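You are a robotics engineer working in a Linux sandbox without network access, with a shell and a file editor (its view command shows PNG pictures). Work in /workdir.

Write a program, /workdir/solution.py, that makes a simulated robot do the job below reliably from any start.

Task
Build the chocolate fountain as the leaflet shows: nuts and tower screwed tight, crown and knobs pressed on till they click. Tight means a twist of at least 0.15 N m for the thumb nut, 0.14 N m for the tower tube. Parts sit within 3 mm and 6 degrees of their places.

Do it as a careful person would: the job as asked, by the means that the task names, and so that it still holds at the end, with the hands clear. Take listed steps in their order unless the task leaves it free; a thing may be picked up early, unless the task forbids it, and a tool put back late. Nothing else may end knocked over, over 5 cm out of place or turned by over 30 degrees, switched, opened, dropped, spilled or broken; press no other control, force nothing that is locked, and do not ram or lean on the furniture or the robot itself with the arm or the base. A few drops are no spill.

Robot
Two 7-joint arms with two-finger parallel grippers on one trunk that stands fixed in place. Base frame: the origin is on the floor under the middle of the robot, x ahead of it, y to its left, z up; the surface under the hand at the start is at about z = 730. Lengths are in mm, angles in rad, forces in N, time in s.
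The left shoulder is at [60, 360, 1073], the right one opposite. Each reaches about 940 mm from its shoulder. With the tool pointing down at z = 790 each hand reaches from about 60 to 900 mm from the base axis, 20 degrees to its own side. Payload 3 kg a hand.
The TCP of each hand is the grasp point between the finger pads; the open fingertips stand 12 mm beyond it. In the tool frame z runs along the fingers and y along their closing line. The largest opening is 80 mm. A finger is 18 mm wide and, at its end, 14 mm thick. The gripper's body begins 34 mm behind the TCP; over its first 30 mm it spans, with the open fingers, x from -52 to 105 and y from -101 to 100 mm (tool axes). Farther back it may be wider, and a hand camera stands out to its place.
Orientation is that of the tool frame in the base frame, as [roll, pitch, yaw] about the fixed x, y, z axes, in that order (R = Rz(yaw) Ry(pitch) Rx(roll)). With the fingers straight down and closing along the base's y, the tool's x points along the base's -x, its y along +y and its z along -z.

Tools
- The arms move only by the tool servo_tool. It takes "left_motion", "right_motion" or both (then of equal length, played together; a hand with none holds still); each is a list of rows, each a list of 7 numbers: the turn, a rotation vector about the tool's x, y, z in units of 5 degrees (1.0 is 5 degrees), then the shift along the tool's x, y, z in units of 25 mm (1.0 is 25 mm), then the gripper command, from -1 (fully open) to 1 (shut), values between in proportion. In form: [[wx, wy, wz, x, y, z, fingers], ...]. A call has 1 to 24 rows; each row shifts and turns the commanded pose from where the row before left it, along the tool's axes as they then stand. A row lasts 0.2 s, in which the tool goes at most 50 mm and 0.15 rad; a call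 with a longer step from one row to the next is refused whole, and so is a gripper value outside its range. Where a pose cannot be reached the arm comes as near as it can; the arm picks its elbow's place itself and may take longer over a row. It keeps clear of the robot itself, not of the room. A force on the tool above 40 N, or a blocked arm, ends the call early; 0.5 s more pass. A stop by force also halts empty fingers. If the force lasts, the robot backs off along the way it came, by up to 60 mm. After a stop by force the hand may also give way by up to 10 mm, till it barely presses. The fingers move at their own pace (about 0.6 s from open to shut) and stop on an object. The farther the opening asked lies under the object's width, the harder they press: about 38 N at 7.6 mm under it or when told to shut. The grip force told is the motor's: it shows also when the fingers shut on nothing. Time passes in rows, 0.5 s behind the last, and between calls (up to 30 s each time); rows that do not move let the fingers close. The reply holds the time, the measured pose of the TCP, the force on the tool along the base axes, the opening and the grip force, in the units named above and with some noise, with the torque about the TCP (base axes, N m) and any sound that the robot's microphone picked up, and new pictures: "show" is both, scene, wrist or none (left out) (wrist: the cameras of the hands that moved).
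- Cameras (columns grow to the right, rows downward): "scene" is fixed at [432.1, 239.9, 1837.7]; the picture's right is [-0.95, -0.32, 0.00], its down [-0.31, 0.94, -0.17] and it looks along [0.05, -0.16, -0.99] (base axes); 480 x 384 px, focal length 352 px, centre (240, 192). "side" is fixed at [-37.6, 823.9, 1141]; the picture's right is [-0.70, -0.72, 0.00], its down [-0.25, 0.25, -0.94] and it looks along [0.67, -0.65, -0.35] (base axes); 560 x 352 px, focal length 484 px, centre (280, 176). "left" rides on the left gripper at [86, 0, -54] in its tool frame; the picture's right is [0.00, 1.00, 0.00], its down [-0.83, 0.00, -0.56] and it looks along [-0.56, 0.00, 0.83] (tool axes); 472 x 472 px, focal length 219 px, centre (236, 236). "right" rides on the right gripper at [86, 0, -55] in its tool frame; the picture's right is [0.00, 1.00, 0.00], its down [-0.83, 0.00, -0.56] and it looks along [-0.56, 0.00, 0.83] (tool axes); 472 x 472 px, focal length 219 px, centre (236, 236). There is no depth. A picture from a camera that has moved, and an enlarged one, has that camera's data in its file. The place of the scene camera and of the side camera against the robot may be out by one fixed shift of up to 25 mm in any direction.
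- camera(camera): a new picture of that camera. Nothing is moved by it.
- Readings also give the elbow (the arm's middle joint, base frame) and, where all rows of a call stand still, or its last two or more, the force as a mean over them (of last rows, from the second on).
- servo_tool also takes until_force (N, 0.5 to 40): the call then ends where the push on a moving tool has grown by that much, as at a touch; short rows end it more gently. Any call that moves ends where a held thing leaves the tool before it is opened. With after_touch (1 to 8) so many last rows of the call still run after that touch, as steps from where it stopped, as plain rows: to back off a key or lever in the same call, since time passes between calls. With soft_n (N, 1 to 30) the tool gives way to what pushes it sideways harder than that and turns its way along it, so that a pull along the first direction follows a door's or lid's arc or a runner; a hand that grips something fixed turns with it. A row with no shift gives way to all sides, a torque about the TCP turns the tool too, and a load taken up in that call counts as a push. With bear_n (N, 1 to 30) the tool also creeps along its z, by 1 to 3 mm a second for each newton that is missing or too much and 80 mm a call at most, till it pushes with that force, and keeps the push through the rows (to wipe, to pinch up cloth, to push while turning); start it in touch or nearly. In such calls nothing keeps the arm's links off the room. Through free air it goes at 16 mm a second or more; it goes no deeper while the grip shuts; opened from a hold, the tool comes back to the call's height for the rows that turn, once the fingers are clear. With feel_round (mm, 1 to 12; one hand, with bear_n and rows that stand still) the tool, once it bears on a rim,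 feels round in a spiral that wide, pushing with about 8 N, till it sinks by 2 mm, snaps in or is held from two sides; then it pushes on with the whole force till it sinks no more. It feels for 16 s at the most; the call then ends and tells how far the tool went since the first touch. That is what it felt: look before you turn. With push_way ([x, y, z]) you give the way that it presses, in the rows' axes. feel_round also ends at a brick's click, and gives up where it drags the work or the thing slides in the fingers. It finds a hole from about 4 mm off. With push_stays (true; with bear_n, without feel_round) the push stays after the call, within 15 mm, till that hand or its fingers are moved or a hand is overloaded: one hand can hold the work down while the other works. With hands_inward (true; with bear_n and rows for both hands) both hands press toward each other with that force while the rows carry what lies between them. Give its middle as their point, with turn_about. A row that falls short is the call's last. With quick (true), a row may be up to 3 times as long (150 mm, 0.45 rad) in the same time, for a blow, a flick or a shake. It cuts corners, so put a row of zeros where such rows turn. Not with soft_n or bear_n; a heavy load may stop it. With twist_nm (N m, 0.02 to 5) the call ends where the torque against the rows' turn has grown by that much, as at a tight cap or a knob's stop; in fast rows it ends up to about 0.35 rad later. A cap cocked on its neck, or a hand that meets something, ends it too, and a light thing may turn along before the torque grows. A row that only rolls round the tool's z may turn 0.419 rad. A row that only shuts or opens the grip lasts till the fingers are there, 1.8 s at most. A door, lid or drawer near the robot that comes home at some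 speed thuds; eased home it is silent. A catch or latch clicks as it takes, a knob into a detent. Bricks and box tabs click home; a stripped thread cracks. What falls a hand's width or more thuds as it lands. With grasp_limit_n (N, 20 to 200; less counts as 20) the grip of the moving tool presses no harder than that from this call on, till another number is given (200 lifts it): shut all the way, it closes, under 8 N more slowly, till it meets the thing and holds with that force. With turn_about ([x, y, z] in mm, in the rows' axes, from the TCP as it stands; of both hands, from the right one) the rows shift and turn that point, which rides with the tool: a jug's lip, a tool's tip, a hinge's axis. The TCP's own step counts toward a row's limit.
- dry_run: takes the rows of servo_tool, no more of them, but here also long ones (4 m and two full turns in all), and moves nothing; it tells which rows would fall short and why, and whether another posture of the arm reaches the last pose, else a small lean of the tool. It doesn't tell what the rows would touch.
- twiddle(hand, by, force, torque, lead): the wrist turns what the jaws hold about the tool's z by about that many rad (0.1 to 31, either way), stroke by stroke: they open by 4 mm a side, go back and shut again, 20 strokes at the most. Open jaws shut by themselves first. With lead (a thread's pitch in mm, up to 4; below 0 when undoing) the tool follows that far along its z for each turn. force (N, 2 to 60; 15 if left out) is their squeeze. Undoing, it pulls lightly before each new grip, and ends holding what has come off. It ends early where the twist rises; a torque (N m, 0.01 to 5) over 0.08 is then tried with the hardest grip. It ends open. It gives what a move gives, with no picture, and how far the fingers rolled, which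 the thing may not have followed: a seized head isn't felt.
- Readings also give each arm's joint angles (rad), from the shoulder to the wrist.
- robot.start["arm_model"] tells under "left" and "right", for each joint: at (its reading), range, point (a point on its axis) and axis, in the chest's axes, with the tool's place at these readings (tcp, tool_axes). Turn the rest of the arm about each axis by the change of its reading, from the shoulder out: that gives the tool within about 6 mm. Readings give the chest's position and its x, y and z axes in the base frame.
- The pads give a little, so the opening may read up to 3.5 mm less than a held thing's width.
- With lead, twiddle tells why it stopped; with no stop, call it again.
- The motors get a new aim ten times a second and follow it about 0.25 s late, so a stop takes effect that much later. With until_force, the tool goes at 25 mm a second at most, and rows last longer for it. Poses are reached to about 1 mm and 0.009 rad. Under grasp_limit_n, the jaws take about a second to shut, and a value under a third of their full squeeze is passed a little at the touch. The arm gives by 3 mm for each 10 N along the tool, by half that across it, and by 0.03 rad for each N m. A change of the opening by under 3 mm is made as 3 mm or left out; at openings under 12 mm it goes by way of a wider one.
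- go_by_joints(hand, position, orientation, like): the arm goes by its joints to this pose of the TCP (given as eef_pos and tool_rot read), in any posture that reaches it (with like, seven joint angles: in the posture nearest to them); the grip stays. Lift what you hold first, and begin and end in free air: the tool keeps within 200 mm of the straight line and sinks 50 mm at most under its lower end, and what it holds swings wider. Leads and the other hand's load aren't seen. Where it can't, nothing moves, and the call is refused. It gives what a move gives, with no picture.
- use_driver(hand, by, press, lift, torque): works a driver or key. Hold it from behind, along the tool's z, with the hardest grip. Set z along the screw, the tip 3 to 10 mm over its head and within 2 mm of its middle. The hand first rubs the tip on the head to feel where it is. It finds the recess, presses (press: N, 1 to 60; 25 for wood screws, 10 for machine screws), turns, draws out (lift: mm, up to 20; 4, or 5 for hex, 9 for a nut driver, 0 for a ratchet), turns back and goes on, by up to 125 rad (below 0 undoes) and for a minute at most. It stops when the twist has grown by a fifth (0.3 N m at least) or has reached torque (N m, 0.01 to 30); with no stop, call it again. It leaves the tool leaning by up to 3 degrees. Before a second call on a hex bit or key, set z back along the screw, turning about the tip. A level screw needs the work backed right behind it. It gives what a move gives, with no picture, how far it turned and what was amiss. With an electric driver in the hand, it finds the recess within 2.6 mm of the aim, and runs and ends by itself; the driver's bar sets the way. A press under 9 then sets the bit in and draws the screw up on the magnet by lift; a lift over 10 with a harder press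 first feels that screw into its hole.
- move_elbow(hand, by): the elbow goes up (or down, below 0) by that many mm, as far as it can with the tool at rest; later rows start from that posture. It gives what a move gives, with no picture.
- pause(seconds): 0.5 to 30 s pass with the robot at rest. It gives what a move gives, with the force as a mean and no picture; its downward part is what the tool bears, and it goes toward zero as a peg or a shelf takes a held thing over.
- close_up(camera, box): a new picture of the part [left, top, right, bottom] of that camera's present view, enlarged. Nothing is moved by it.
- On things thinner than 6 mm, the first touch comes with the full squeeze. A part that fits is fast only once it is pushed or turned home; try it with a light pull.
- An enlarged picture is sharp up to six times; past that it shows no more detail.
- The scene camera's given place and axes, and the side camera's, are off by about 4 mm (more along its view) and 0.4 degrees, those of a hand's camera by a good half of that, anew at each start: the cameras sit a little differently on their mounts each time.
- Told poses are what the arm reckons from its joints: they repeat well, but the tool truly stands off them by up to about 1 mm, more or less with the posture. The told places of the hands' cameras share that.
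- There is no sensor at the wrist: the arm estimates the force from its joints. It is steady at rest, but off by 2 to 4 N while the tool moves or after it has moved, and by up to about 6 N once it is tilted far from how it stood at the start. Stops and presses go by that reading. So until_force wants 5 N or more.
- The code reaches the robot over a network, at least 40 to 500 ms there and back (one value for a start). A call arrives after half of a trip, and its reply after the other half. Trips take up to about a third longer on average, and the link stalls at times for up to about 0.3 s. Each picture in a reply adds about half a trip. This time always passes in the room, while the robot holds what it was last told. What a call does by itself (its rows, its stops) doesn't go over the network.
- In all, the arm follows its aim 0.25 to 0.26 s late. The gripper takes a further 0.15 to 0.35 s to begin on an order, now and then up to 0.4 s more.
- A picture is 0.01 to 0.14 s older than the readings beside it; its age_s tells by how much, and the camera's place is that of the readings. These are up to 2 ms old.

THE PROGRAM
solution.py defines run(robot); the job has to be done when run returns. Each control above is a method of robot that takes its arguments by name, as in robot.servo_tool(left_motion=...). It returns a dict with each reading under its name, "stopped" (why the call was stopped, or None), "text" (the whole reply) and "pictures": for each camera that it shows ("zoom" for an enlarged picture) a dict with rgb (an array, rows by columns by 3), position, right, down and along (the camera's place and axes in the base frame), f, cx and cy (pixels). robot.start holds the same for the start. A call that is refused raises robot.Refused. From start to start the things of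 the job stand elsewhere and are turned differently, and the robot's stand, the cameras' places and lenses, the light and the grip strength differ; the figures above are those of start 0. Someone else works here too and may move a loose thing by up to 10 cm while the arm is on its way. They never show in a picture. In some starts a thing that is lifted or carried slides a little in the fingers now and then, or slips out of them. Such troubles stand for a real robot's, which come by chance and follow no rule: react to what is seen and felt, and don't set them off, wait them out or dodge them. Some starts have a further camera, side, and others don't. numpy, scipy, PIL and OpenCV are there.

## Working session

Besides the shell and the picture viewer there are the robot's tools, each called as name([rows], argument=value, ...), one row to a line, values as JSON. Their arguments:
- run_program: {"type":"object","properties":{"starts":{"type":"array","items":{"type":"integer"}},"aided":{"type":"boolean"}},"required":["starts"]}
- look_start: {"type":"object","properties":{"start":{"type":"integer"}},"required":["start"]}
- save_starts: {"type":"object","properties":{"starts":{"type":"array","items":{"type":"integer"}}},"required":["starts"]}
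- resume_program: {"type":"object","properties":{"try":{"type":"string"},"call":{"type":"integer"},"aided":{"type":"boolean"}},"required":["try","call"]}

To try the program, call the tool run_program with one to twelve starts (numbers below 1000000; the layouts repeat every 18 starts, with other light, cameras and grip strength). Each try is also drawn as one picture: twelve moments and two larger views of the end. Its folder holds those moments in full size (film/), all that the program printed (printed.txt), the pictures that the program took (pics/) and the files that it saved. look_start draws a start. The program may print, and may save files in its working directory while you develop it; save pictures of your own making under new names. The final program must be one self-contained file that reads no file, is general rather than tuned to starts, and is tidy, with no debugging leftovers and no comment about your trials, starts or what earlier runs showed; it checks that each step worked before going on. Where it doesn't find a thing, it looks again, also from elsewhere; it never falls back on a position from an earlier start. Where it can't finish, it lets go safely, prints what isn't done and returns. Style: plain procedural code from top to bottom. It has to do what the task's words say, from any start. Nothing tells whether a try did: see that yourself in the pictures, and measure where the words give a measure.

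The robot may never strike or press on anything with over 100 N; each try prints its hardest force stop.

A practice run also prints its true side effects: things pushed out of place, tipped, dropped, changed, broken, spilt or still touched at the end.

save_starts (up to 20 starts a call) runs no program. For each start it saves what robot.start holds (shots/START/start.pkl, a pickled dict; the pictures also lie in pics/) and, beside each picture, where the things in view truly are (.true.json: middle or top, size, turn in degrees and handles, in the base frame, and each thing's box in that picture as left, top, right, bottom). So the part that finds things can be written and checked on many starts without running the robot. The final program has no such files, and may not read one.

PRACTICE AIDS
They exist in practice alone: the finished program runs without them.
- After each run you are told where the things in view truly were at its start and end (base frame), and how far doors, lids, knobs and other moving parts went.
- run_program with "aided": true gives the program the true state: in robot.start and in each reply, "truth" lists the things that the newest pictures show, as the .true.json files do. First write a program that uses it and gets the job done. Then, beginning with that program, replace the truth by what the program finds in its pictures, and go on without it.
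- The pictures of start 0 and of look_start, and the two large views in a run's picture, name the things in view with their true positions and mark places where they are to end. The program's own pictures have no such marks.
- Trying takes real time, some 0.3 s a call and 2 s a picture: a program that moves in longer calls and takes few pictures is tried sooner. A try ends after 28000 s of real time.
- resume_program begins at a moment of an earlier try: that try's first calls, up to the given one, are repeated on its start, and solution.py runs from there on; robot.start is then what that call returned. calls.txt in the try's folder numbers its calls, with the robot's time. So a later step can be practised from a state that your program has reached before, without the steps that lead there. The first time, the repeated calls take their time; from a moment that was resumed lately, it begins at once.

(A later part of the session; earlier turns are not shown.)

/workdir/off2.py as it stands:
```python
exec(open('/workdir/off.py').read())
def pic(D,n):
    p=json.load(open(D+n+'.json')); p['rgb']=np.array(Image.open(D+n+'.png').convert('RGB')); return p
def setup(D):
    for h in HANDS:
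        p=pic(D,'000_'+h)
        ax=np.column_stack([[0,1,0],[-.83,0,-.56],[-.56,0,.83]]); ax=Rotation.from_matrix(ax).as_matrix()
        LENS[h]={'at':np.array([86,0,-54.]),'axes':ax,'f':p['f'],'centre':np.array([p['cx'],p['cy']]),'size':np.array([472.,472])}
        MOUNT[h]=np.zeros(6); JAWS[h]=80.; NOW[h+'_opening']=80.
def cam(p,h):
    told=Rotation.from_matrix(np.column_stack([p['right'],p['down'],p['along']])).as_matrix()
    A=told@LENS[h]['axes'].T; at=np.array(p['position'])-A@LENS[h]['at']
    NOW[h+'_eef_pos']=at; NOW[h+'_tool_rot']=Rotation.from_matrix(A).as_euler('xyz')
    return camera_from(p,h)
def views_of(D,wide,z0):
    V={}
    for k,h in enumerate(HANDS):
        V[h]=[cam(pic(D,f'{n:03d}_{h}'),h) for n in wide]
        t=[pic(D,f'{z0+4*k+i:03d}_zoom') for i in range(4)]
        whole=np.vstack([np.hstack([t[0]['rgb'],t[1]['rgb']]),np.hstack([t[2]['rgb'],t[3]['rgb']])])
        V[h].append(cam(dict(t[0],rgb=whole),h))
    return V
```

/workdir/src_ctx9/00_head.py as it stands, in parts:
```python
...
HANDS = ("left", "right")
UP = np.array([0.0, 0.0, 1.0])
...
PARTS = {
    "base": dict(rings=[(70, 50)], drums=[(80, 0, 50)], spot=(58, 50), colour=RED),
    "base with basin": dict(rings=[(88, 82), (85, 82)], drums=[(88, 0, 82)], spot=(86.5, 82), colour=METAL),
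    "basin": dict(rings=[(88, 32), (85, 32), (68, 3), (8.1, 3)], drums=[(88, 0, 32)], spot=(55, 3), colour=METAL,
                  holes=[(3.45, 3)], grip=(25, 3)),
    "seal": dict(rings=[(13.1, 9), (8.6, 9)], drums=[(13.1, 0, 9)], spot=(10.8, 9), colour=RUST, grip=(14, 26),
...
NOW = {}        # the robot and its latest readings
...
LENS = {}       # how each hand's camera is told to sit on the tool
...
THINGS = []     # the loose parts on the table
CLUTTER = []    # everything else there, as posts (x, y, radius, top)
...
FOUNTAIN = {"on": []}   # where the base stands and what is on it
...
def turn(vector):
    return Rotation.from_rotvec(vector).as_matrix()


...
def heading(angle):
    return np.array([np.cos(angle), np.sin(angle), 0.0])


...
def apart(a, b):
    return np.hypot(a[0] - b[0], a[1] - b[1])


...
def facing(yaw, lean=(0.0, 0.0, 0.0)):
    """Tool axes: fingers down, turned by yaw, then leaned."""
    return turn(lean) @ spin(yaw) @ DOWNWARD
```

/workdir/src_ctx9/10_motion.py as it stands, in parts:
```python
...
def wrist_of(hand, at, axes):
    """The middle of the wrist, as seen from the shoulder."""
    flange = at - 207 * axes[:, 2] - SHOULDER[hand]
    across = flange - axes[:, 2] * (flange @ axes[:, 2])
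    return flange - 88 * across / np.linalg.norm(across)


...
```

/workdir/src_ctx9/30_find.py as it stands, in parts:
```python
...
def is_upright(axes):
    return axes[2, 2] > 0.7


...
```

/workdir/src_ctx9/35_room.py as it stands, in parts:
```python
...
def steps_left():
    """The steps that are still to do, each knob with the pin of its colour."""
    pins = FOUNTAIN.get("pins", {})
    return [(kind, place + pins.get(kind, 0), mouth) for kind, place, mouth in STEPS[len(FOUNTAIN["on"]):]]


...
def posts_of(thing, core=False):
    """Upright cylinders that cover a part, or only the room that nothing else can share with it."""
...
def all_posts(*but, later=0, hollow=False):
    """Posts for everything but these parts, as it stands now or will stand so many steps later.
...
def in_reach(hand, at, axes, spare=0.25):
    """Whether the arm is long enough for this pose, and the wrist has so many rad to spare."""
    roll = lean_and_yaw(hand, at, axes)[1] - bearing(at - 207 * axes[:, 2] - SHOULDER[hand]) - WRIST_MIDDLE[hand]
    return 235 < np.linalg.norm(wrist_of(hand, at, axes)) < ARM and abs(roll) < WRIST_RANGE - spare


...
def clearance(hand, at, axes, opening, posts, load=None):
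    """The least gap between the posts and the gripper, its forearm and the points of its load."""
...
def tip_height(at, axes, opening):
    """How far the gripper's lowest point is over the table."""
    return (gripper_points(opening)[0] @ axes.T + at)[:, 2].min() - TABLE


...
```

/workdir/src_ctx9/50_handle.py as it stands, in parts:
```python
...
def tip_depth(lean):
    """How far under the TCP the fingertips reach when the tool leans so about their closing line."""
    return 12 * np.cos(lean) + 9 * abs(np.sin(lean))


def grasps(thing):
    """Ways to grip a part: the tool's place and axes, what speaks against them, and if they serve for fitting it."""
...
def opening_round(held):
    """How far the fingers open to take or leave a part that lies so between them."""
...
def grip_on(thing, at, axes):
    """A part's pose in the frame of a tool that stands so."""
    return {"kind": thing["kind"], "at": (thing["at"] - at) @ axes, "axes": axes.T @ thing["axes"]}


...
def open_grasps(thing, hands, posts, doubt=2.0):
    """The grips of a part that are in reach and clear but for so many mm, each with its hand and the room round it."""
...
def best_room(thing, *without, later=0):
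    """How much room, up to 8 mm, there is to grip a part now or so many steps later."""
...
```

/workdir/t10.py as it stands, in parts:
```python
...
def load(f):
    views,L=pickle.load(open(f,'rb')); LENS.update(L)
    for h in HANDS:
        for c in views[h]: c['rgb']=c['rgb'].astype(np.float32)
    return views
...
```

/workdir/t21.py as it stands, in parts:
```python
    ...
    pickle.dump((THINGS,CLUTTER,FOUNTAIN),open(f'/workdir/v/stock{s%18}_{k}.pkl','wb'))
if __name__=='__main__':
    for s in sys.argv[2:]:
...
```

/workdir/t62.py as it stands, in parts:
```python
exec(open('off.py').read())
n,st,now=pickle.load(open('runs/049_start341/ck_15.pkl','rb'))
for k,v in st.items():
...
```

View /workdir/v/a.png

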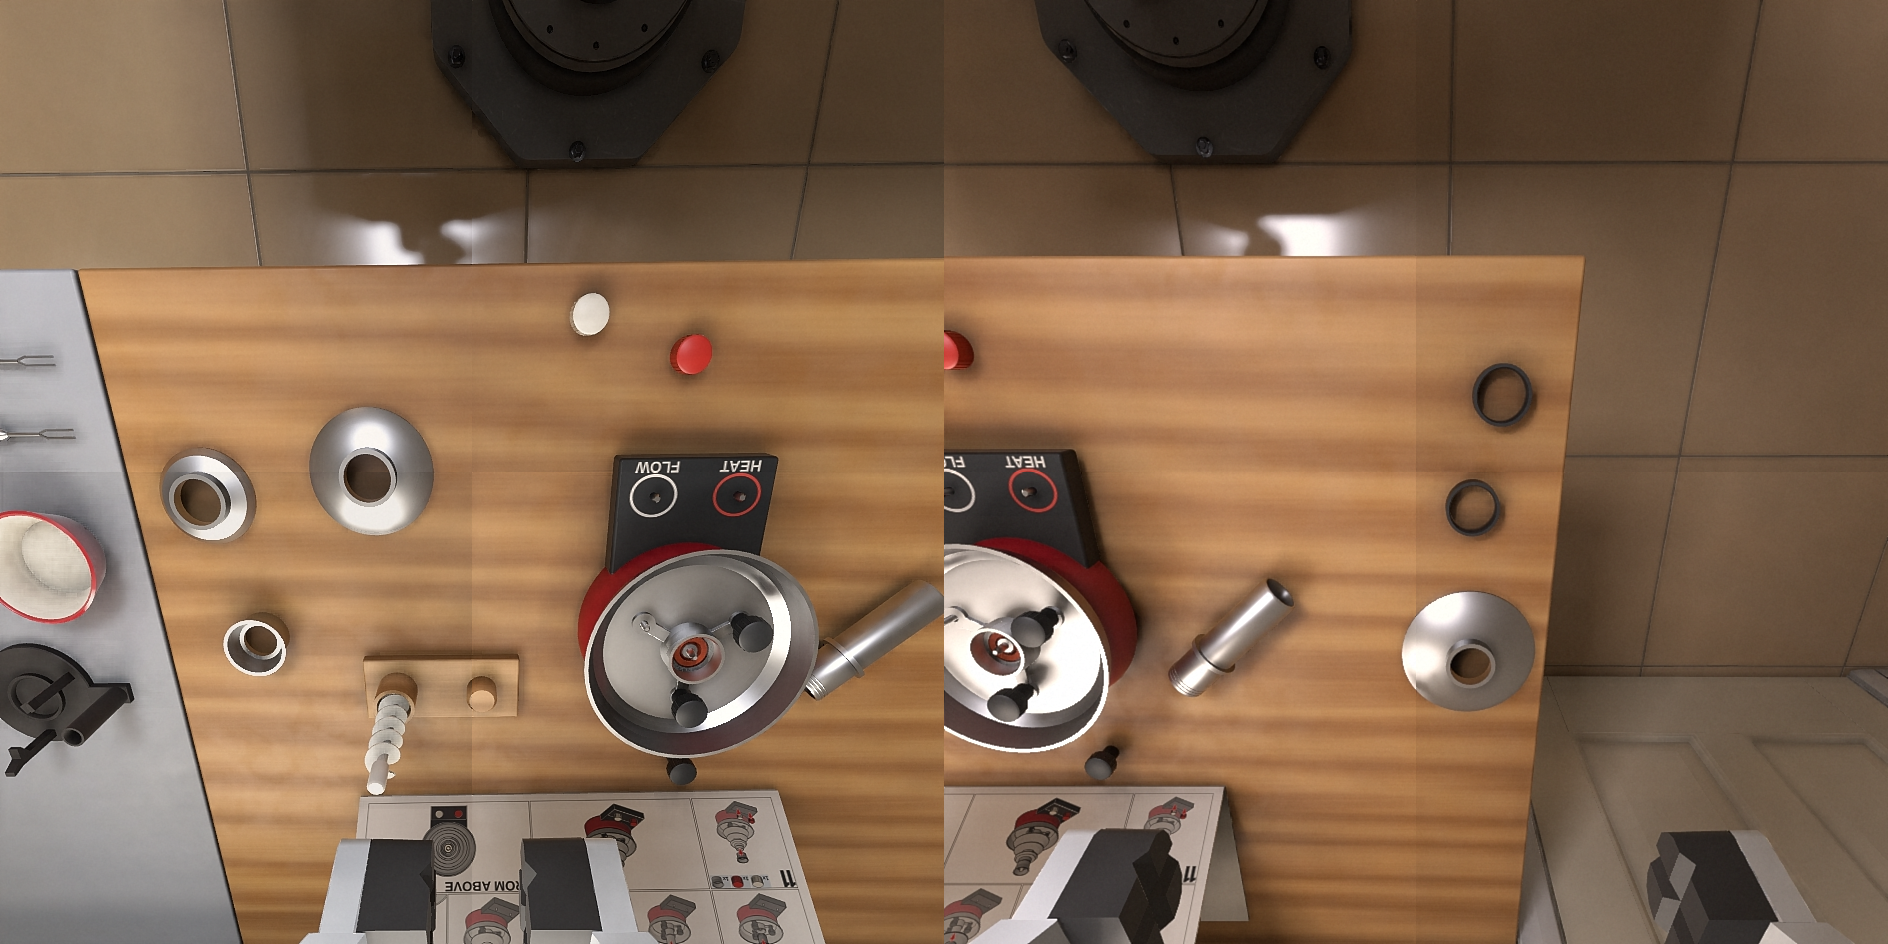

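```bash
cd /workdir && cat > t71.py <<'EOF'
exec(open('off2.py').read())
a,b,c,d,e=pickle.load(open('s423.pkl','rb')); THINGS[:]=a; CLUTTER[:]=b; FOUNTAIN.update(c); LENS.update(d); NOW.update(e)
t=[t for t in THINGS if t['kind']=='thumb nut'][0]; t['at']=np.array([860,25,730.]); t['axes']=np.eye(3)
posts=all_posts(t); R=[]
for a,A,c,f in grasps(t):
    h=grip_on(t,a,A); o=opening_round(h)
    for hand in HANDS:
        w=np.linalg.norm(wrist_of(hand,a,A))
        R.append((round(float(clearance(hand,a,A,o,posts)),1),round(float(w)),in_reach(hand,a,A),in_reach(hand,a+45*UP,A),hand[0],A[:,2].round(2).tolist(),A[:,0].round(2).tolist(),round(c)))
for lim in (713,720,730,750):
    print(lim)
    for r in sorted([r for r in R if r[1]<lim],reverse=True)[:5]: print('  ',r)
print([np.round(p).tolist() for p in posts if apart(p,t['at'])<110 and p[3]>745][:60])
import collections
C=collections.Counter()
for a,A,c,f in grasps(t):
  for hand in HANDS:
    if in_reach(hand,a,A) and clearance(hand,a,A,37,posts)>-25:
        near=posts[np.hypot(posts[:,0]-860,posts[:,1]-25)<300]
        g=[clearance(hand,a,A,37,near[i:i+1]) for i in range(len(near))]; i=int(np.argmin(g))
        print(hand,tuple(near[i].round().tolist()),round(float(np.arccos(-A[2,2])),1),A[:,2].round(2),A[:,0].round(2),round(g[i]))
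EOF
time python3 t71.py | head -70
```

```text
713
   (-12.5, 712, np.True_, np.True_, 'l', [0.52, -0.0, -0.85], [0.85, -0.0, 0.52], 14)
   (-12.5, 711, np.True_, np.True_, 'l', [0.52, -0.0, -0.85], [0.85, -0.0, 0.52], 20)
   (-17.2, 708, np.True_, np.True_, 'l', [0.5, -0.14, -0.85], [0.82, -0.22, 0.52], 14)
   (-17.2, 707, np.True_, np.True_, 'l', [0.5, -0.14, -0.85], [0.82, -0.22, 0.52], 20)
   (-17.6, 707, np.True_, np.True_, 'l', [0.45, -0.26, -0.85], [0.74, -0.43, 0.52], 20)
720
   (-12.5, 712, np.True_, np.True_, 'l', [0.52, -0.0, -0.85], [0.85, -0.0, 0.52], 14)
   (-12.5, 711, np.True_, np.True_, 'l', [0.52, -0.0, -0.85], [0.85, -0.0, 0.52], 20)
   (-17.2, 708, np.True_, np.True_, 'l', [0.5, -0.14, -0.85], [0.82, -0.22, 0.52], 14)
   (-17.2, 707, np.True_, np.True_, 'l', [0.5, -0.14, -0.85], [0.82, -0.22, 0.52], 20)
   (-17.6, 707, np.True_, np.True_, 'l', [0.45, -0.26, -0.85], [0.74, -0.43, 0.52], 20)
730
   (-10.3, 728, np.False_, np.False_, 'r', [0.5, 0.14, -0.85], [0.82, 0.22, 0.52], 14)
   (-10.3, 727, np.False_, np.False_, 'r', [0.5, 0.14, -0.85], [0.82, 0.22, 0.52], 20)
   (-10.3, 722, np.False_, np.False_, 'l', [0.5, 0.14, -0.85], [0.82, 0.22, 0.52], 14)
   (-10.3, 721, np.False_, np.True_, 'l', [0.5, 0.14, -0.85], [0.82, 0.22, 0.52], 20)
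   (-12.5, 712, np.True_, np.True_, 'l', [0.52, -0.0, -0.85], [0.85, -0.0, 0.52], 14)
750
   (-5.1, 746, np.False_, np.False_, 'l', [0.29, 0.08, -0.96], [0.92, 0.25, 0.3], 8)
   (-5.1, 745, np.False_, np.False_, 'l', [0.29, 0.08, -0.96], [0.92, 0.25, 0.3], 14)
   (-7.2, 739, np.False_, np.False_, 'l', [0.3, -0.0, -0.96], [0.96, -0.0, 0.3], 8)
   (-7.2, 738, np.False_, np.False_, 'l', [0.3, -0.0, -0.96], [0.96, -0.0, 0.3], 14)
   (-8.5, 735, np.False_, np.False_, 'l', [0.26, -0.15, -0.96], [0.83, -0.48, 0.3], 14)
[[894.0, -66.0, 4.0, 767.0], [894.0, -54.0, 4.0, 767.0], [894.0, -42.0, 4.0, 767.0], [894.0, -30.0, 4.0, 767.0], [894.0, 66.0, 4.0, 767.0], [894.0, 78.0, 4.0, 767.0], [894.0, 90.0, 4.0, 767.0], [906.0, -66.0, 4.0, 767.0], [906.0, -54.0, 4.0, 767.0], [906.0, -42.0, 4.0, 767.0], [906.0, -30.0, 4.0, 767.0], [906.0, -18.0, 4.0, 767.0], [906.0, -6.0, 4.0, 778.0], [906.0, 6.0, 4.0, 767.0], [906.0, 54.0, 4.0, 767.0], [906.0, 66.0, 4.0, 767.0], [906.0, 78.0, 4.0, 767.0], [906.0, 90.0, 4.0, 764.0], [906.0, 102.0, 4.0, 767.0], [906.0, 114.0, 4.0, 767.0], [918.0, -66.0, 4.0, 778.0], [918.0, -54.0, 4.0, 778.0], [918.0, -42.0, 4.0, 778.0], [918.0, -30.0, 4.0, 775.0], [918.0, -18.0, 4.0, 797.0], [918.0, -6.0, 4.0, 797.0], [918.0, 6.0, 4.0, 788.0], [918.0, 18.0, 4.0, 778.0], [918.0, 54.0, 4.0, 778.0], [918.0, 66.0, 4.0, 770.0], [918.0, 78.0, 4.0, 788.0], [918.0, 90.0, 4.0, 788.0], [918.0, 102.0, 4.0, 788.0], [918.0, 114.0, 4.0, 788.0], [930.0, -54.0, 4.0, 797.0], [930.0, -42.0, 4.0, 797.0], [930.0, -30.0, 4.0, 802.0], [930.0, -18.0, 4.0, 797.0], [930.0, -6.0, 4.0, 806.0], [930.0, 6.0, 4.0, 806.0], [930.0, 42.0, 4.0, 815.0], [930.0, 54.0, 4.0, 815.0], [930.0, 66.0, 4.0, 802.0], [930.0, 78.0, 4.0, 797.0], [930.0, 90.0, 4.0, 790.0], [930.0, 102.0, 4.0, 797.0], [942.0, -42.0, 4.0,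 815.0], [942.0, -30.0, 4.0, 815.0], [942.0, -18.0, 4.0, 815.0], [942.0, -6.0, 4.0, 840.0], [942.0, 6.0, 4.0, 840.0], [942.0, 18.0, 4.0, 840.0], [942.0, 30.0, 4.0, 847.0], [942.0, 42.0, 4.0, 824.0], [942.0, 54.0, 4.0, 824.0], [942.0, 66.0, 4.0, 824.0], [942.0, 78.0, 4.0, 840.0], [942.0, 90.0, 4.0, 832.0], [954.0, -30.0, 4.0, 845.0], [954.0, -6.0, 4.0, 847.0]]
left (716.0, 2.0, 88.0, 812.0) 0.5 [ 0.45 -0.26 -0.85] [ 0.74 -0.43  0.52] -22
left (716.0, 2.0, 88.0, 812.0) 0.5 [ 0.45 -0.26 -0.85] [ 0.74 -0.43  0.52] -18
left (716.0, 2.0, 88.0, 812.0) 0.5 [ 0.5  -0.14 -0.85] [ 0.82 -0.22  0.52] -17
left (716.0, 2.0, 88.0, 812.0) 0.5 [ 0.5  -0.14 -0.85] [ 0.82 -0.22  0.52] -17
left (716.0, 2.0, 88.0, 812.0) 0.5 [ 0.52 -0.   -0.85] [ 0.85 -0.    0.52] -13
left (716.0, 2.0, 88.0, 812.0) 0.5 [ 0.52 -0.   -0.85] [ 0.85 -0.    0.52] -13
left (716.0, 2.0, 88.0, 812.0) 0.8 [ 0.7  -0.   -0.71] [ 0.71 -0.    0.7 ] -25
left (716.0, 2.0, 88.0, 812.0) 0.8 [ 0.7  -0.   -0.71] [ 0.71 -0.    0.7 ] -21
left (716.0, 2.0, 88.0, 812.0) 0.8 [ 0.68  0.18 -0.71] [0.69 0.18 0.7 ] -24
left (716.0, 2.0, 88.0, 812.0) 0.8 [ 0.68  0.18 -0.71] [0.69 0.18 0.7 ] -20
left (716.0, 2.0, 88.0, 812.0) 0.5 [ 0.45 -0.26 -0.85] [-0.74  0.43 -0.52] -22
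left (716.0, 2.0, 88.0, 812.0) 0.5 [ 0.45 -0.26 -0.85] [-0.74  0.43 -0.52] -18
real	0m2.223s
user	0m2.334s
sys	0m0.060s
```

```bash
cd /workdir && for d in runs/03[0-9]* runs/04* runs/054*; do n=$(cat $d/printed.txt 2>/dev/null | grep -c "not where it was seen"); m=$(grep -c "no hand can get" $d/printed.txt 2>/dev/null); e=$(tail -1 $d/printed.txt 2>/dev/null| cut -c1-40); echo "$(basename $d) moved=$n nohand=$m | $(grep -v 'is built' $d/printed.txt | sort | uniq -c | head -3 | tr '\n' ';' | tr -s ' ' | cut -c1-150) | $e"; done; nproc
```

```text
030_start54 moved=1 nohand=0 |  1 the foot is not where it was seen; | The fountain is built.
030_start55 moved=0 nohand=0 |  1 ; 1 ^^^^^^^^^^^^^^^^^^^^^^^^^^^^^^; 1 fit(*step); | 
030_start59 moved=0 nohand=0 |  1 ; 1 ^^^^^^^^^^^^^^^^^^^^^^^^^^^^^^; 1 fit(*step); | 
030_start70 moved=0 nohand=0 |  1 ; 1 ^^^^^^^^^^^^^^^^^^^^^^^^^^^^^^; 1 fit(*step); | 
031_start55 moved=0 nohand=0 |  1 the left hand did not get where it was sent; | The fountain is built.
031_start59 moved=0 nohand=0 |  1 the right camera could not be measured; | The fountain is built.
031_start70 moved=0 nohand=0 |  | The fountain is built.
031_start74 moved=0 nohand=0 |  | The fountain is built.
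032_start100 moved=0 nohand=0 |  1 carries 17; 1 carry 2 t54 small tier from [ 392. -282.] back at [ 391.8 -282.1 768.3] the right hand did not get whe / l; the commanded pose is now | carries 17
032_start101 moved=0 nohand=0 |  1 carries 16; 1 carry 9 t217 seal from [421. 360.] pick at [420.8 360.6 743.1] the seal is not properly betwe / -> [([422.0, 361.0, 734.0], 0)]; | carries 16
032_start102 moved=0 nohand=0 |  1 carries 15; 1 carry 12 t296 sleeve from [475. 433.] pick at [476.7 433.6 773. ] the left hand has met somethin / -> [([373.0, 422.0, 737.0], 0), ([ | carries 15
032_start103 moved=0 nohand=0 |  1 carries 17; 1 carry 1 t42 thumb nut from [ 401. -272.] pick at [ 401.4 -272.4 801.8] the thumb nut could not be lif / l; the commanded pose is now  | carries 17
032_start104 moved=0 nohand=0 |  1 carries 16; 1 carry 10 t294 foot from [727. 208.] pick at [726.8 208.5 750.5] the foot is not properly betwe / -> [([764.0, 152.0, 741.0], 0)]; | carries 16
032_start105 moved=0 nohand=0 |  1 carries 17; 1 carry 7 t206 white knob from [383. 72.] pick at [382.8 72.6 748. ] the white knob is not properly / -> [([381.0, -224.0, 739.0], 0)]; | carries 17
032_start106 moved=0 nohand=0 |  1 carries 9; 1 carry 0 t17 crown from [ 518. -351.] pick at [ 518.8 -351.9 772.3] the fingers met something on t / the row's line, as far along as th | carries 9
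032_start55 moved=0 nohand=0 |  1 carries 17; 1 carry 14 t331 foot from [818. 79.] out at [730.6 -47.4 860. ] the left hand did not get wher / l; the commanded pose is now the measu | carries 17
033_start70 moved=0 nohand=0 |  | 
033_start74 moved=0 nohand=0 |  | 
034_start54 moved=0 nohand=0 |  | 
034_start70 moved=0 nohand=0 |  | 
034_start74 moved=0 nohand=0 |  | 
035_start111 moved=1 nohand=0 |  1 ; 1 ~~~~^^^; 1 ^^^^^^^^^^^^^^^^^^^^^^^^^^^^^^; | 
035_start112 moved=0 nohand=0 |  1 ; 1 ~~~~^^^; 1 ^^^^^^^^^^^^^^^^^^^^^^^^^^^^^^; | 
035_start114 moved=0 nohand=0 |  | The fountain is built.
035_start115 moved=0 nohand=0 |  1 the seal is not properly between the fingers; | The fountain is built.
035_start116 moved=1 nohand=0 |  1 the seal is not where it was seen; | The fountain is built.
035_start117 moved=0 nohand=0 |  1 the sleeve was not found; | The fountain is built.
035_start118 moved=0 nohand=0 |  1 ; 1 ~~~~^^^; 1 ^^^^^^^^^^^^^^^^^^^^^^^^^^^^^^; | 
035_start119 moved=0 nohand=0 |  | The fountain is built.
036_start112 moved=0 nohand=0 |  1 [('base', [488.0, 152.0, 767.0], -86.0), (' nut', [563.0, 156.0, 802.0], 169.0)]; 1 [('base', [488.0, 152.0, 767.0], -86.0), (' nut', [563.0, 157.0 | ['stopped', 'text', 't', 'chest position
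037_start111 moved=0 nohand=0 |  1 [('base', [533.0, -6.0, 767.0], -92.0), (' nut', [608.0, -9.0, 802.0], -141.0)]; 1 [('base', [533.0, -7.0, 767.0], -92.0), (' nut', [608.0, -9.0, 8 |     [('base', [533.0, -7.0, 767.0], -92.
038_start114 moved=0 nohand=0 |  1 [('base', [587.0, -34.0, 767.0], -95.0), (' nut', [593.0, -72.0, 807.0], -15.0), (' nut', [599.0, 3.0, 807.0], 12.0), (' nut', [662.0, -40.0, 802.0 |     [('base', [587.0, -34.0, 767.0], -95
039_start120 moved=0 nohand=0 |  1 the thumb nut did not get tight; | The fountain is built.
039_start121 moved=0 nohand=0 |  1 the left camera could not be measured; | The fountain is built.
039_start122 moved=0 nohand=0 |  1 the medium tier could not be lifted; | The fountain is built.
039_start123 moved=0 nohand=0 |  1 the right hand did not get where it was sent; | The fountain is built.
039_start125 moved=0 nohand=0 |  1 the right camera could not be measured; | The fountain is built.
039_start129 moved=0 nohand=0 |  | The fountain is built.
039_start130 moved=0 nohand=0 |  | The fountain is built.
039_start136 moved=0 nohand=0 |  | The fountain is built.
040_start200 moved=1 nohand=0 |  1 the tube is not where it was seen; | The fountain is built.
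040_start201 moved=0 nohand=0 |  1 the large tier could not be lifted; 1 the left hand did not get where it was sent; 1 the thumb nut did not get tight; | The fountain is built.
040_start202 moved=1 nohand=0 |  1 the left camera could not be measured; 1 the seal does not go into its place; 1 the seal is not properly between the fingers; | The fountain is built.
040_start203 moved=0 nohand=0 |  1 the thumb nut did not get tight; | The fountain is built.
040_start204 moved=0 nohand=0 |  1 the seal has slipped out of the fingers; 3 the seal is not properly between the fingers; | The fountain is built.
040_start205 moved=0 nohand=0 |  | The fountain is built.
040_start206 moved=0 nohand=0 |  1 the left hand did not get where it was sent; 1 the sleeve could not be lifted; | The fountain is built.
040_start207 moved=0 nohand=0 |  | The fountain is built.
040_start208 moved=0 nohand=0 |  1 the thumb nut did not get tight; | The fountain is built.
040_start209 moved=0 nohand=0 |  1 the large tier has slipped out of the fingers; 1 the left hand did not get where it was sent; 1 the seal is not properly between the fingers; | The fountain is built.
040_start210 moved=0 nohand=0 |  1 the left camera could not be measured; 1 the left hand did not get where it was sent; 1 the tube could not be lifted; | The fountain is built.
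040_start211 moved=0 nohand=0 |  | The fountain is built.
041_start204 moved=0 nohand=0 |  1 29x1->28.8:0.0 23x1->18.9:13.3! 23x3->23.2:0.0 ; 1 29x1->28.8:0.0 23x1->22.9:4.0! 23x3->22.9:4.8 ; 1 29x1->28.8:0.1 23x1->23.9:3.1 23x3->23.9:3.4 ; | 38x1->37.8:0.1  0x1->16.7:24.2  23x1->23
042_start300 moved=0 nohand=0 |  1 the fingers met something on their way to the tube; 1 the left hand did not get where it was sent; | The fountain is built.
042_start301 moved=0 nohand=0 |  | The fountain is built.
042_start302 moved=1 nohand=0 |  1 the tube is not where it was seen; | The fountain is built.
042_start303 moved=0 nohand=0 |  1 the auger could not be lifted; 1 the left hand did not get where it was sent; | The fountain is built.
042_start304 moved=0 nohand=1 |  1 no hand can get at the medium tier; 1 the medium tier was not found; | The fountain is built.
042_start305 moved=0 nohand=0 |  1 the foot is not properly between the fingers; 1 the red knob was not found; 1 the right hand did not get where it was sent; | The fountain is built.
042_start306 moved=1 nohand=0 |  1 the crown has slipped out of the fingers; 1 the crown is not where it was seen; 1 the left hand did not get where it was sent; | The fountain is built.
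042_start307 moved=0 nohand=0 |  | The fountain is built.
042_start308 moved=1 nohand=0 |  1 ; 1 ~~~~^^^; 1 ^^^^^^^^^^^^^^^^^^^^^^^^^^^^^^; | 
042_start309 moved=0 nohand=0 |  1 the thumb nut could not be lifted; | The fountain is built.
043_start310 moved=0 nohand=0 |  1 the left camera could not be measured; 1 the left hand did not get where it was sent; | The fountain is built.
043_start311 moved=0 nohand=0 |  | The fountain is built.
043_start312 moved=0 nohand=0 |  1 the auger does not sit at its place; 6 the auger was not found; 1 the right camera could not be measured; | The fountain is built.
043_start313 moved=0 nohand=0 |  | The fountain is built.
043_start314 moved=0 nohand=0 |  | The fountain is built.
043_start315 moved=0 nohand=0 |  | The fountain is built.
043_start316 moved=0 nohand=0 |  | The fountain is built.
043_start317 moved=0 nohand=0 |  1 the large tier could not be lifted; 1 the left hand did not get where it was sent; | The fountain is built.
043_start318 moved=0 nohand=0 |  1 the fingers met something on their way to the tube; | The fountain is built.
043_start319 moved=0 nohand=0 |  | The fountain is built.
043_start320 moved=0 nohand=0 |  1 the fingers met something on their way to the basin; | The fountain is built.
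043_start322 moved=0 nohand=0 |  | The fountain is built.
044_start324 moved=3 nohand=2 |  1 ; 1 ~~~~^^^; 1 ^^^^^^^^^^^^^^^^^^^^^^^^^^^^^^; | 
044_start327 moved=2 nohand=0 |  1 dev misplaced foot; 1 dev misplaced red knob; 1 dev misplaced thumb nut; | The fountain is built.
044_start330 moved=4 nohand=1 |  1 ; 1 ~~~~^^^; 1 ^^^^^^^^^^^^^^^^^^^^^^^^^^^^^^; | 
044_start333 moved=4 nohand=2 |  1 ; 1 ~~~~^^^; 1 ^^^^^^^^^^^^^^^^^^^^^^^^^^^^^^; | 
044_start335 moved=4 nohand=0 |  1 ; 1 ~~~~^^^; 1 ^^^^^^^^^^^^^^^^^^^^^^^^^^^^^^; | 
044_start338 moved=1 nohand=0 |  1 dev misplaced red knob; 1 dev misplaced thumb nut; 1 the left hand did not get where it was sent; | The fountain is built.
045_start400 moved=0 nohand=0 |  | The fountain is built.
046_start340 moved=3 nohand=2 |  1 ; 1 ~~~~^^^; 1 ^^^^^^^^^^^^^^^^^^^^^^^^^^^^^^; | 
046_start341 moved=0 nohand=0 |  1 ; 1 ~~~~^^^; 1 ^^^^^^^^^^^^^^^^^^^^^^^^^^^^^^; | 
046_start343 moved=1 nohand=3 |  1 ; 1 ~~~~^^^; 1 ^^^^^^^^^^^^^^^^^^^^^^^^^^^^^^; | 
046_start344 moved=3 nohand=0 |  1 ; 1 ~~~~^^^; 1 ^^^^^^^^^^^^^^^^^^^^^^^^^^^^^^; | 
046_start346 moved=1 nohand=0 |  1 ; 1 ~~~~^^^; 1 ^^^^^^^^^^^^^^^^^^^^^^^^^^^^^^; | 
046_start349 moved=1 nohand=1 |  1 ; 1 ~~~~^^^; 1 ^^^^^^^^^^^^^^^^^^^^^^^^^^^^^^; | 
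047_start341 moved=2 nohand=3 |  1 ; 1 ~~~~^^^; 1 ^^^^^^^^^^^^^^^^^^^^^^^^^^^^^^; | 
048_start341 moved=2 nohand=2 |  1 ; 1 ~~~~^^^; 1 ^^^^^^^^^^^^^^^^^^^^^^^^^^^^^^; | 
049_start341 moved=2 nohand=1 |  1 ; 1 ~~~~^^^; 1 ^^^^^^^^^^^^^^^^^^^^^^^^^^^^^^; | 
054_start414 moved=0 nohand=0 |  1 the foot is not properly between the fingers; | The fountain is built.
054_start415 moved=0 nohand=0 |  | The fountain is built.
054_start416 moved=0 nohand=0 |  1 the left camera could not be measured; | The fountain is built.
054_start417 moved=0 nohand=0 |  1 the sleeve is not properly between the fingers; | The fountain is built.
054_start418 moved=0 nohand=0 |  1 the crown has slipped out of the fingers; 1 the foot is not properly between the fingers; 1 the right hand did not get where it was sent; | The fountain is built.
054_start419 moved=0 nohand=0 |  1 the large tier is not properly between the fingers; | The fountain is built.
054_start420 moved=0 nohand=0 |  1 the basin is not properly between the fingers; | The fountain is built.
054_start421 moved=0 nohand=0 |  | The fountain is built.
054_start422 moved=0 nohand=0 |  | The fountain is built.
054_start423 moved=7 nohand=5 |  1 Not fitted: thumb nut, tube, auger, large tier, sleeve, medium tier, sleeve, small tier, crown, red knob, white knob; 5 no hand can get at the thum | Not fitted: thumb nut, tube, auger, larg
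054_start424 moved=0 nohand=0 |  | The fountain is built.
054_start425 moved=0 nohand=0 |  | The fountain is built.
2
```

```bash
cd /workdir && cat > t72.py <<'EOF'
exec(open('off2.py').read())
import os
def load(f):
    n,st,now=pickle.load(open(f,'rb'))
    for k,v in st.items():
        if k=='X': continue
        g=globals()[k]; g.clear(); g.extend(v) if isinstance(g,list) else g.update(v)
    NOW.update(now)
if __name__=='__main__':
  rng=np.random.default_rng(0); bad=[]; tot=0
  seen={}
  for d in sorted(glob.glob('runs/04[23]_*')+glob.glob('runs/040_*'),reverse=True):
    s=int(d.split('start')[1])%18
    if s not in seen and os.path.exists(d+'/ck_15.pkl'): seen[s]=d
  print(sorted(seen))
  for s,d in sorted(seen.items()):
    nb=0;n=0
    for k in range(1,16):
        f=f'{d}/ck_{k:02d}.pkl'
        if not os.path.exists(f): continue
        load(f); kind=steps_left()[0][0]
        ts=[t for t in THINGS if t['kind']==kind]
        if not ts or kind=='auger': continue
        for i in range(16):
            t=ts[i%len(ts)]; old=t['at'].copy(); posts=all_posts(t)
            t['at']=old+rng.uniform(40,100)*heading(rng.uniform(0,6.28))
            own=np.array(posts_of(t))
            gap=(np.hypot(own[:,:1]-posts[:,0],own[:,1:2]-posts[:,1])-posts[:,2]-own[:,2:3]).min()
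            if gap>10 and t['at'][0]>380:
                n+=1
                if next(open_grasps(t,HANDS,posts,2.0),None) is None:
                    nb+=1; bad.append((f,THINGS.index(t) if 0 else [j for j,x in enumerate(THINGS) if x is t][0],t['at'].copy()))
            t['at']=old
    tot+=n; print(s,FOUNTAIN['at'][:2].round(),n,nb,flush=True)
  print(tot,len(bad)); pickle.dump(bad,open('bad.pkl','wb'))
EOF
OMP_NUM_THREADS=1 timeout 560 python3 t72.py
```

```text
[0, 1, 2, 3, 4, 5, 6, 7, 8, 9, 10, 11, 12, 13, 14, 15, 16, 17]
0 [670. 152.] 150 1
1 [719. -58.] 159 1
2 [648.  40.] 121 0
3 [566.   2.] 118 0
4 [519. 157.] 73 0
5 [658. -22.] 136 0
6 [617. -36.] 128 0
7 [554.  -3.] 97 0
8 [611.  57.] 139 0
9 [718.   8.] 154 2
10 [525.  -4.] 102 0
11 [640. 123.] 171 0
12 [543.  30.] 131 0
13 [659.  97.] 147 0
14 [637.  15.] 162 2
15 [598. -27.] 134 0
16 [713.   0.] 148 16
17 [719.  86.] 134 0
2404 22
```

```bash
cd /workdir && cat > t73.py <<'EOF'
__name__='x'
exec(open('t72.py').read())
def best(t,gs):
    posts=all_posts(t); b=(-99,)
    near=posts
    for a,A in gs:
        for hand in HANDS:
            if in_reach(hand,a,A) and in_reach(hand,a+45*UP,A):
                o=opening_round(grip_on(t,a,A))
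                if tip_height(a,A,o)>0:
                    r=clearance(hand,a,A,o,near)
                    if r>b[0]: b=(round(float(r),1),hand[0],A[:,2].round(2).tolist(),round(float(A[2,1]),2))
    return b
def extra(t,rollmax):
    kind=t['kind']; height=PARTS[kind]['grip'][0]
    for yaw,lean,roll in itertools.product(np.radians(np.arange(0,360,15)),np.arange(-1.1,1.11,0.1),np.linspace(-rollmax,rollmax,5) if rollmax else [0]):
        tool=facing(yaw)@turn((roll,0,0))@turn((0,lean,0))
        yield t['at']+UP*(height+tip_depth(lean)-12+4)-7*(abs(lean)>.7)*tool[:,2]*(1,1,0),tool
def report(t):
    r=[best(t,[(a,A) for a,A,_,_ in grasps(t)])[0]]
    if is_upright(t['axes']): r+=[best(t,extra(t,0))[0],best(t,extra(t,0.3))]
    at=FOUNTAIN['at'].copy(); s=[]
    for a in np.radians(np.arange(0,360,45)):
        FOUNTAIN['at']=at+40*heading(a); s.append(best(t,[(a,A) for a,A,_,_ in grasps(t)])[0])
    FOUNTAIN['at']=at
    print(t['kind'],t['at'][:2].round(),'rel',(t['at']-at)[:2].round(),r,'shift',max(s),int(np.argmax(s))*45,flush=True)
a,b,c,d,e=pickle.load(open('s423.pkl','rb')); THINGS[:]=a; CLUTTER[:]=b; FOUNTAIN.update(c); LENS.update(d); NOW.update(e)
t=[t for t in THINGS if t['kind']=='thumb nut'][0]; t['at']=np.array([860,25,730.]); t['axes']=np.eye(3); report(t)
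load('runs/049_start341/ck_15.pkl'); THINGS.clear(); report(dict(kind='white knob',at=np.array([818,-42,730.]),axes=np.eye(3)))
for f,j,at in pickle.load(open('bad.pkl','rb')):
    load(f); t=THINGS[j]; t['at']=at; print(f[5:],end=' '); report(t)
EOF
OMP_NUM_THREADS=1 timeout 560 python3 t73.py
```

```text
thumb nut [860.  25.] rel [144.  23.] [-12.5, -13.1, (-8.6, 'l', [0.45, -0.16, -0.88], 0.3)] shift 7.8 180
white knob [818. -42.] rel [  99. -129.] [-1.7, -1.6, (5.7, 'r', [0.13, 0.12, -0.98], 0.15)] shift 11.6 135
042_start306/ck_01.pkl seal [797. 134.] rel [127. -14.] [-11.6, -6.7, (-2.7, 'l', [-0.15, -0.19, -0.97], -0.15)] shift 19.2 180
042_start307/ck_10.pkl medium tier [ 946. -452.] rel [ 228. -389.] [-99, 12.5, (21.4, 'r', [0.72, -0.1, -0.69], 0.15)] shift -99 0
040_start207/ck_05.pkl thumb nut [820.  50.] rel [104.  51.] [-5.1, -5.1, (0.9, 'l', [0.06, -0.3, -0.95], -0.3)] shift 4.3 225
040_start207/ck_05.pkl thumb nut [831.  27.] rel [115.  27.] [-15.3, -15.3, (-11.3, 'l', [0.21, -0.35, -0.91], 0.3)] shift 3.8 180
042_start302/ck_01.pkl seal [765.   2.] rel [128. -11.] [-11.3, -11.3, (-3.4, 'l', [-0.1, -0.23, -0.97], -0.15)] shift 25.1 180
042_start302/ck_01.pkl seal [766.  -8.] rel [129. -21.] [-8.8, -8.8, (3.5, 'r', [-0.11, 0.31, -0.94], 0.15)] shift 26.7 180
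042_start304/ck_01.pkl seal [860. -69.] rel [147. -66.] [-15.6, -11.1, (0.4, 'r', [0.39, 0.14, -0.91], -0.15)] shift 8.2 135
042_start304/ck_01.pkl seal [ 880. -177.] rel [ 166. -175.] [-2.7, -2.6, (-1.0, 'r', [0.5, -0.42, -0.76], 0.15)] shift -2.7 45
042_start304/ck_01.pkl seal [826. -77.] rel [113. -74.] [-16.6, -16.6, (-1.2, 'r', [0.06, 0.32, -0.94], 0.15)] shift 8.6 135
042_start304/ck_01.pkl seal [842. -29.] rel [129. -26.] [-25.3, -24.6, (-23.0, 'r', [0.41, 0.03, -0.91], -0.15)] shift -6.3 180
042_start304/ck_01.pkl seal [862. -72.] rel [149. -69.] [-14.6, -10.1, (0.4, 'r', [0.39, 0.14, -0.91], -0.15)] shift 8.5 135
042_start304/ck_01.pkl seal [821. -47.] rel [108. -44.] [-31.4, -26.7, (-22.6, 'r', [0.2, 0.15, -0.97], -0.15)] shift -0.0 180
042_start304/ck_01.pkl seal [ 887. -207.] rel [ 174. -204.] [-5.8, -1.1, (4.6, 'r', [0.29, 0.73, -0.61], 0.15)] shift -5.8 0
042_start304/ck_10.pkl medium tier [ 955. -423.] rel [ 242. -421.] [-99, -99, (-99,)] shift -99 0
042_start304/ck_10.pkl medium tier [1022. -341.] rel [ 309. -339.] [-99, -99, (-99,)] shift -99 0
042_start304/ck_10.pkl medium tier [ 967. -288.] rel [ 254. -286.] [-99, -99, (-99,)] shift -99 0
042_start304/ck_10.pkl medium tier [ 958. -260.] rel [ 245. -259.] [-99, -99, (-99,)] shift -99 0
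042_start304/ck_10.pkl medium tier [ 978. -398.] rel [ 265. -397.] [-99, -99, (-99,)] shift -99 0
042_start304/ck_10.pkl medium tier [ 993. -286.] rel [ 280. -285.] [-99, -99, (-99,)] shift -99 0
042_start304/ck_10.pkl medium tier [ 995. -275.] rel [ 282. -273.] [-99, -99, (-99,)] shift -99 0
042_start304/ck_10.pkl medium tier [1016. -322.] rel [ 303. -320.] [-99, -99, (-99,)] shift -99 0
042_start304/ck_10.pkl medium tier [ 965. -318.] rel [ 252. -316.] [-99, -99, (-99,)] shift -99 0
```

```bash
cd /workdir && cat > t74.py <<'EOF'
__name__='x'
exec(open('t72.py').read())
low=[];drift=[]
for d in sorted(glob.glob('runs/04[23]_*')+glob.glob('runs/040_*')):
    if not os.path.exists(d+'/ck_15.pkl') or not os.path.exists(d+'/ck_01.pkl'): continue
    load(d+'/ck_01.pkl'); a=FOUNTAIN['at'].copy(); load(d+'/ck_15.pkl'); drift.append(round(apart(a,FOUNTAIN['at']),1))
    for k in range(1,8):
        f=f'{d}/ck_{k:02d}.pkl'
        if not os.path.exists(f): continue
        load(f); kind=steps_left()[0][0]
        r=[best_room(t) for t in THINGS if t['kind']==kind]
        if r and min(r)<6: low.append((d[5:],k,kind,np.round(r,1).tolist()))
print(sorted(drift)); 
for l in low: print(l)
EOF
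OMP_NUM_THREADS=1 timeout 560 python3 t74.py
```

```text
[np.float64(0.4), np.float64(0.9), np.float64(1.0), np.float64(1.4), np.float64(1.4), np.float64(1.5), np.float64(1.6), np.float64(1.9), np.float64(2.5), np.float64(2.9), np.float64(3.9), np.float64(3.9), np.float64(4.5), np.float64(4.7), np.float64(5.0), np.float64(6.0), np.float64(6.1), np.float64(6.3), np.float64(8.3), np.float64(9.4), np.float64(11.4)]
('040_start200', 6, 'tube', [-0.5])
('042_start302', 6, 'tube', [-1.4])
```

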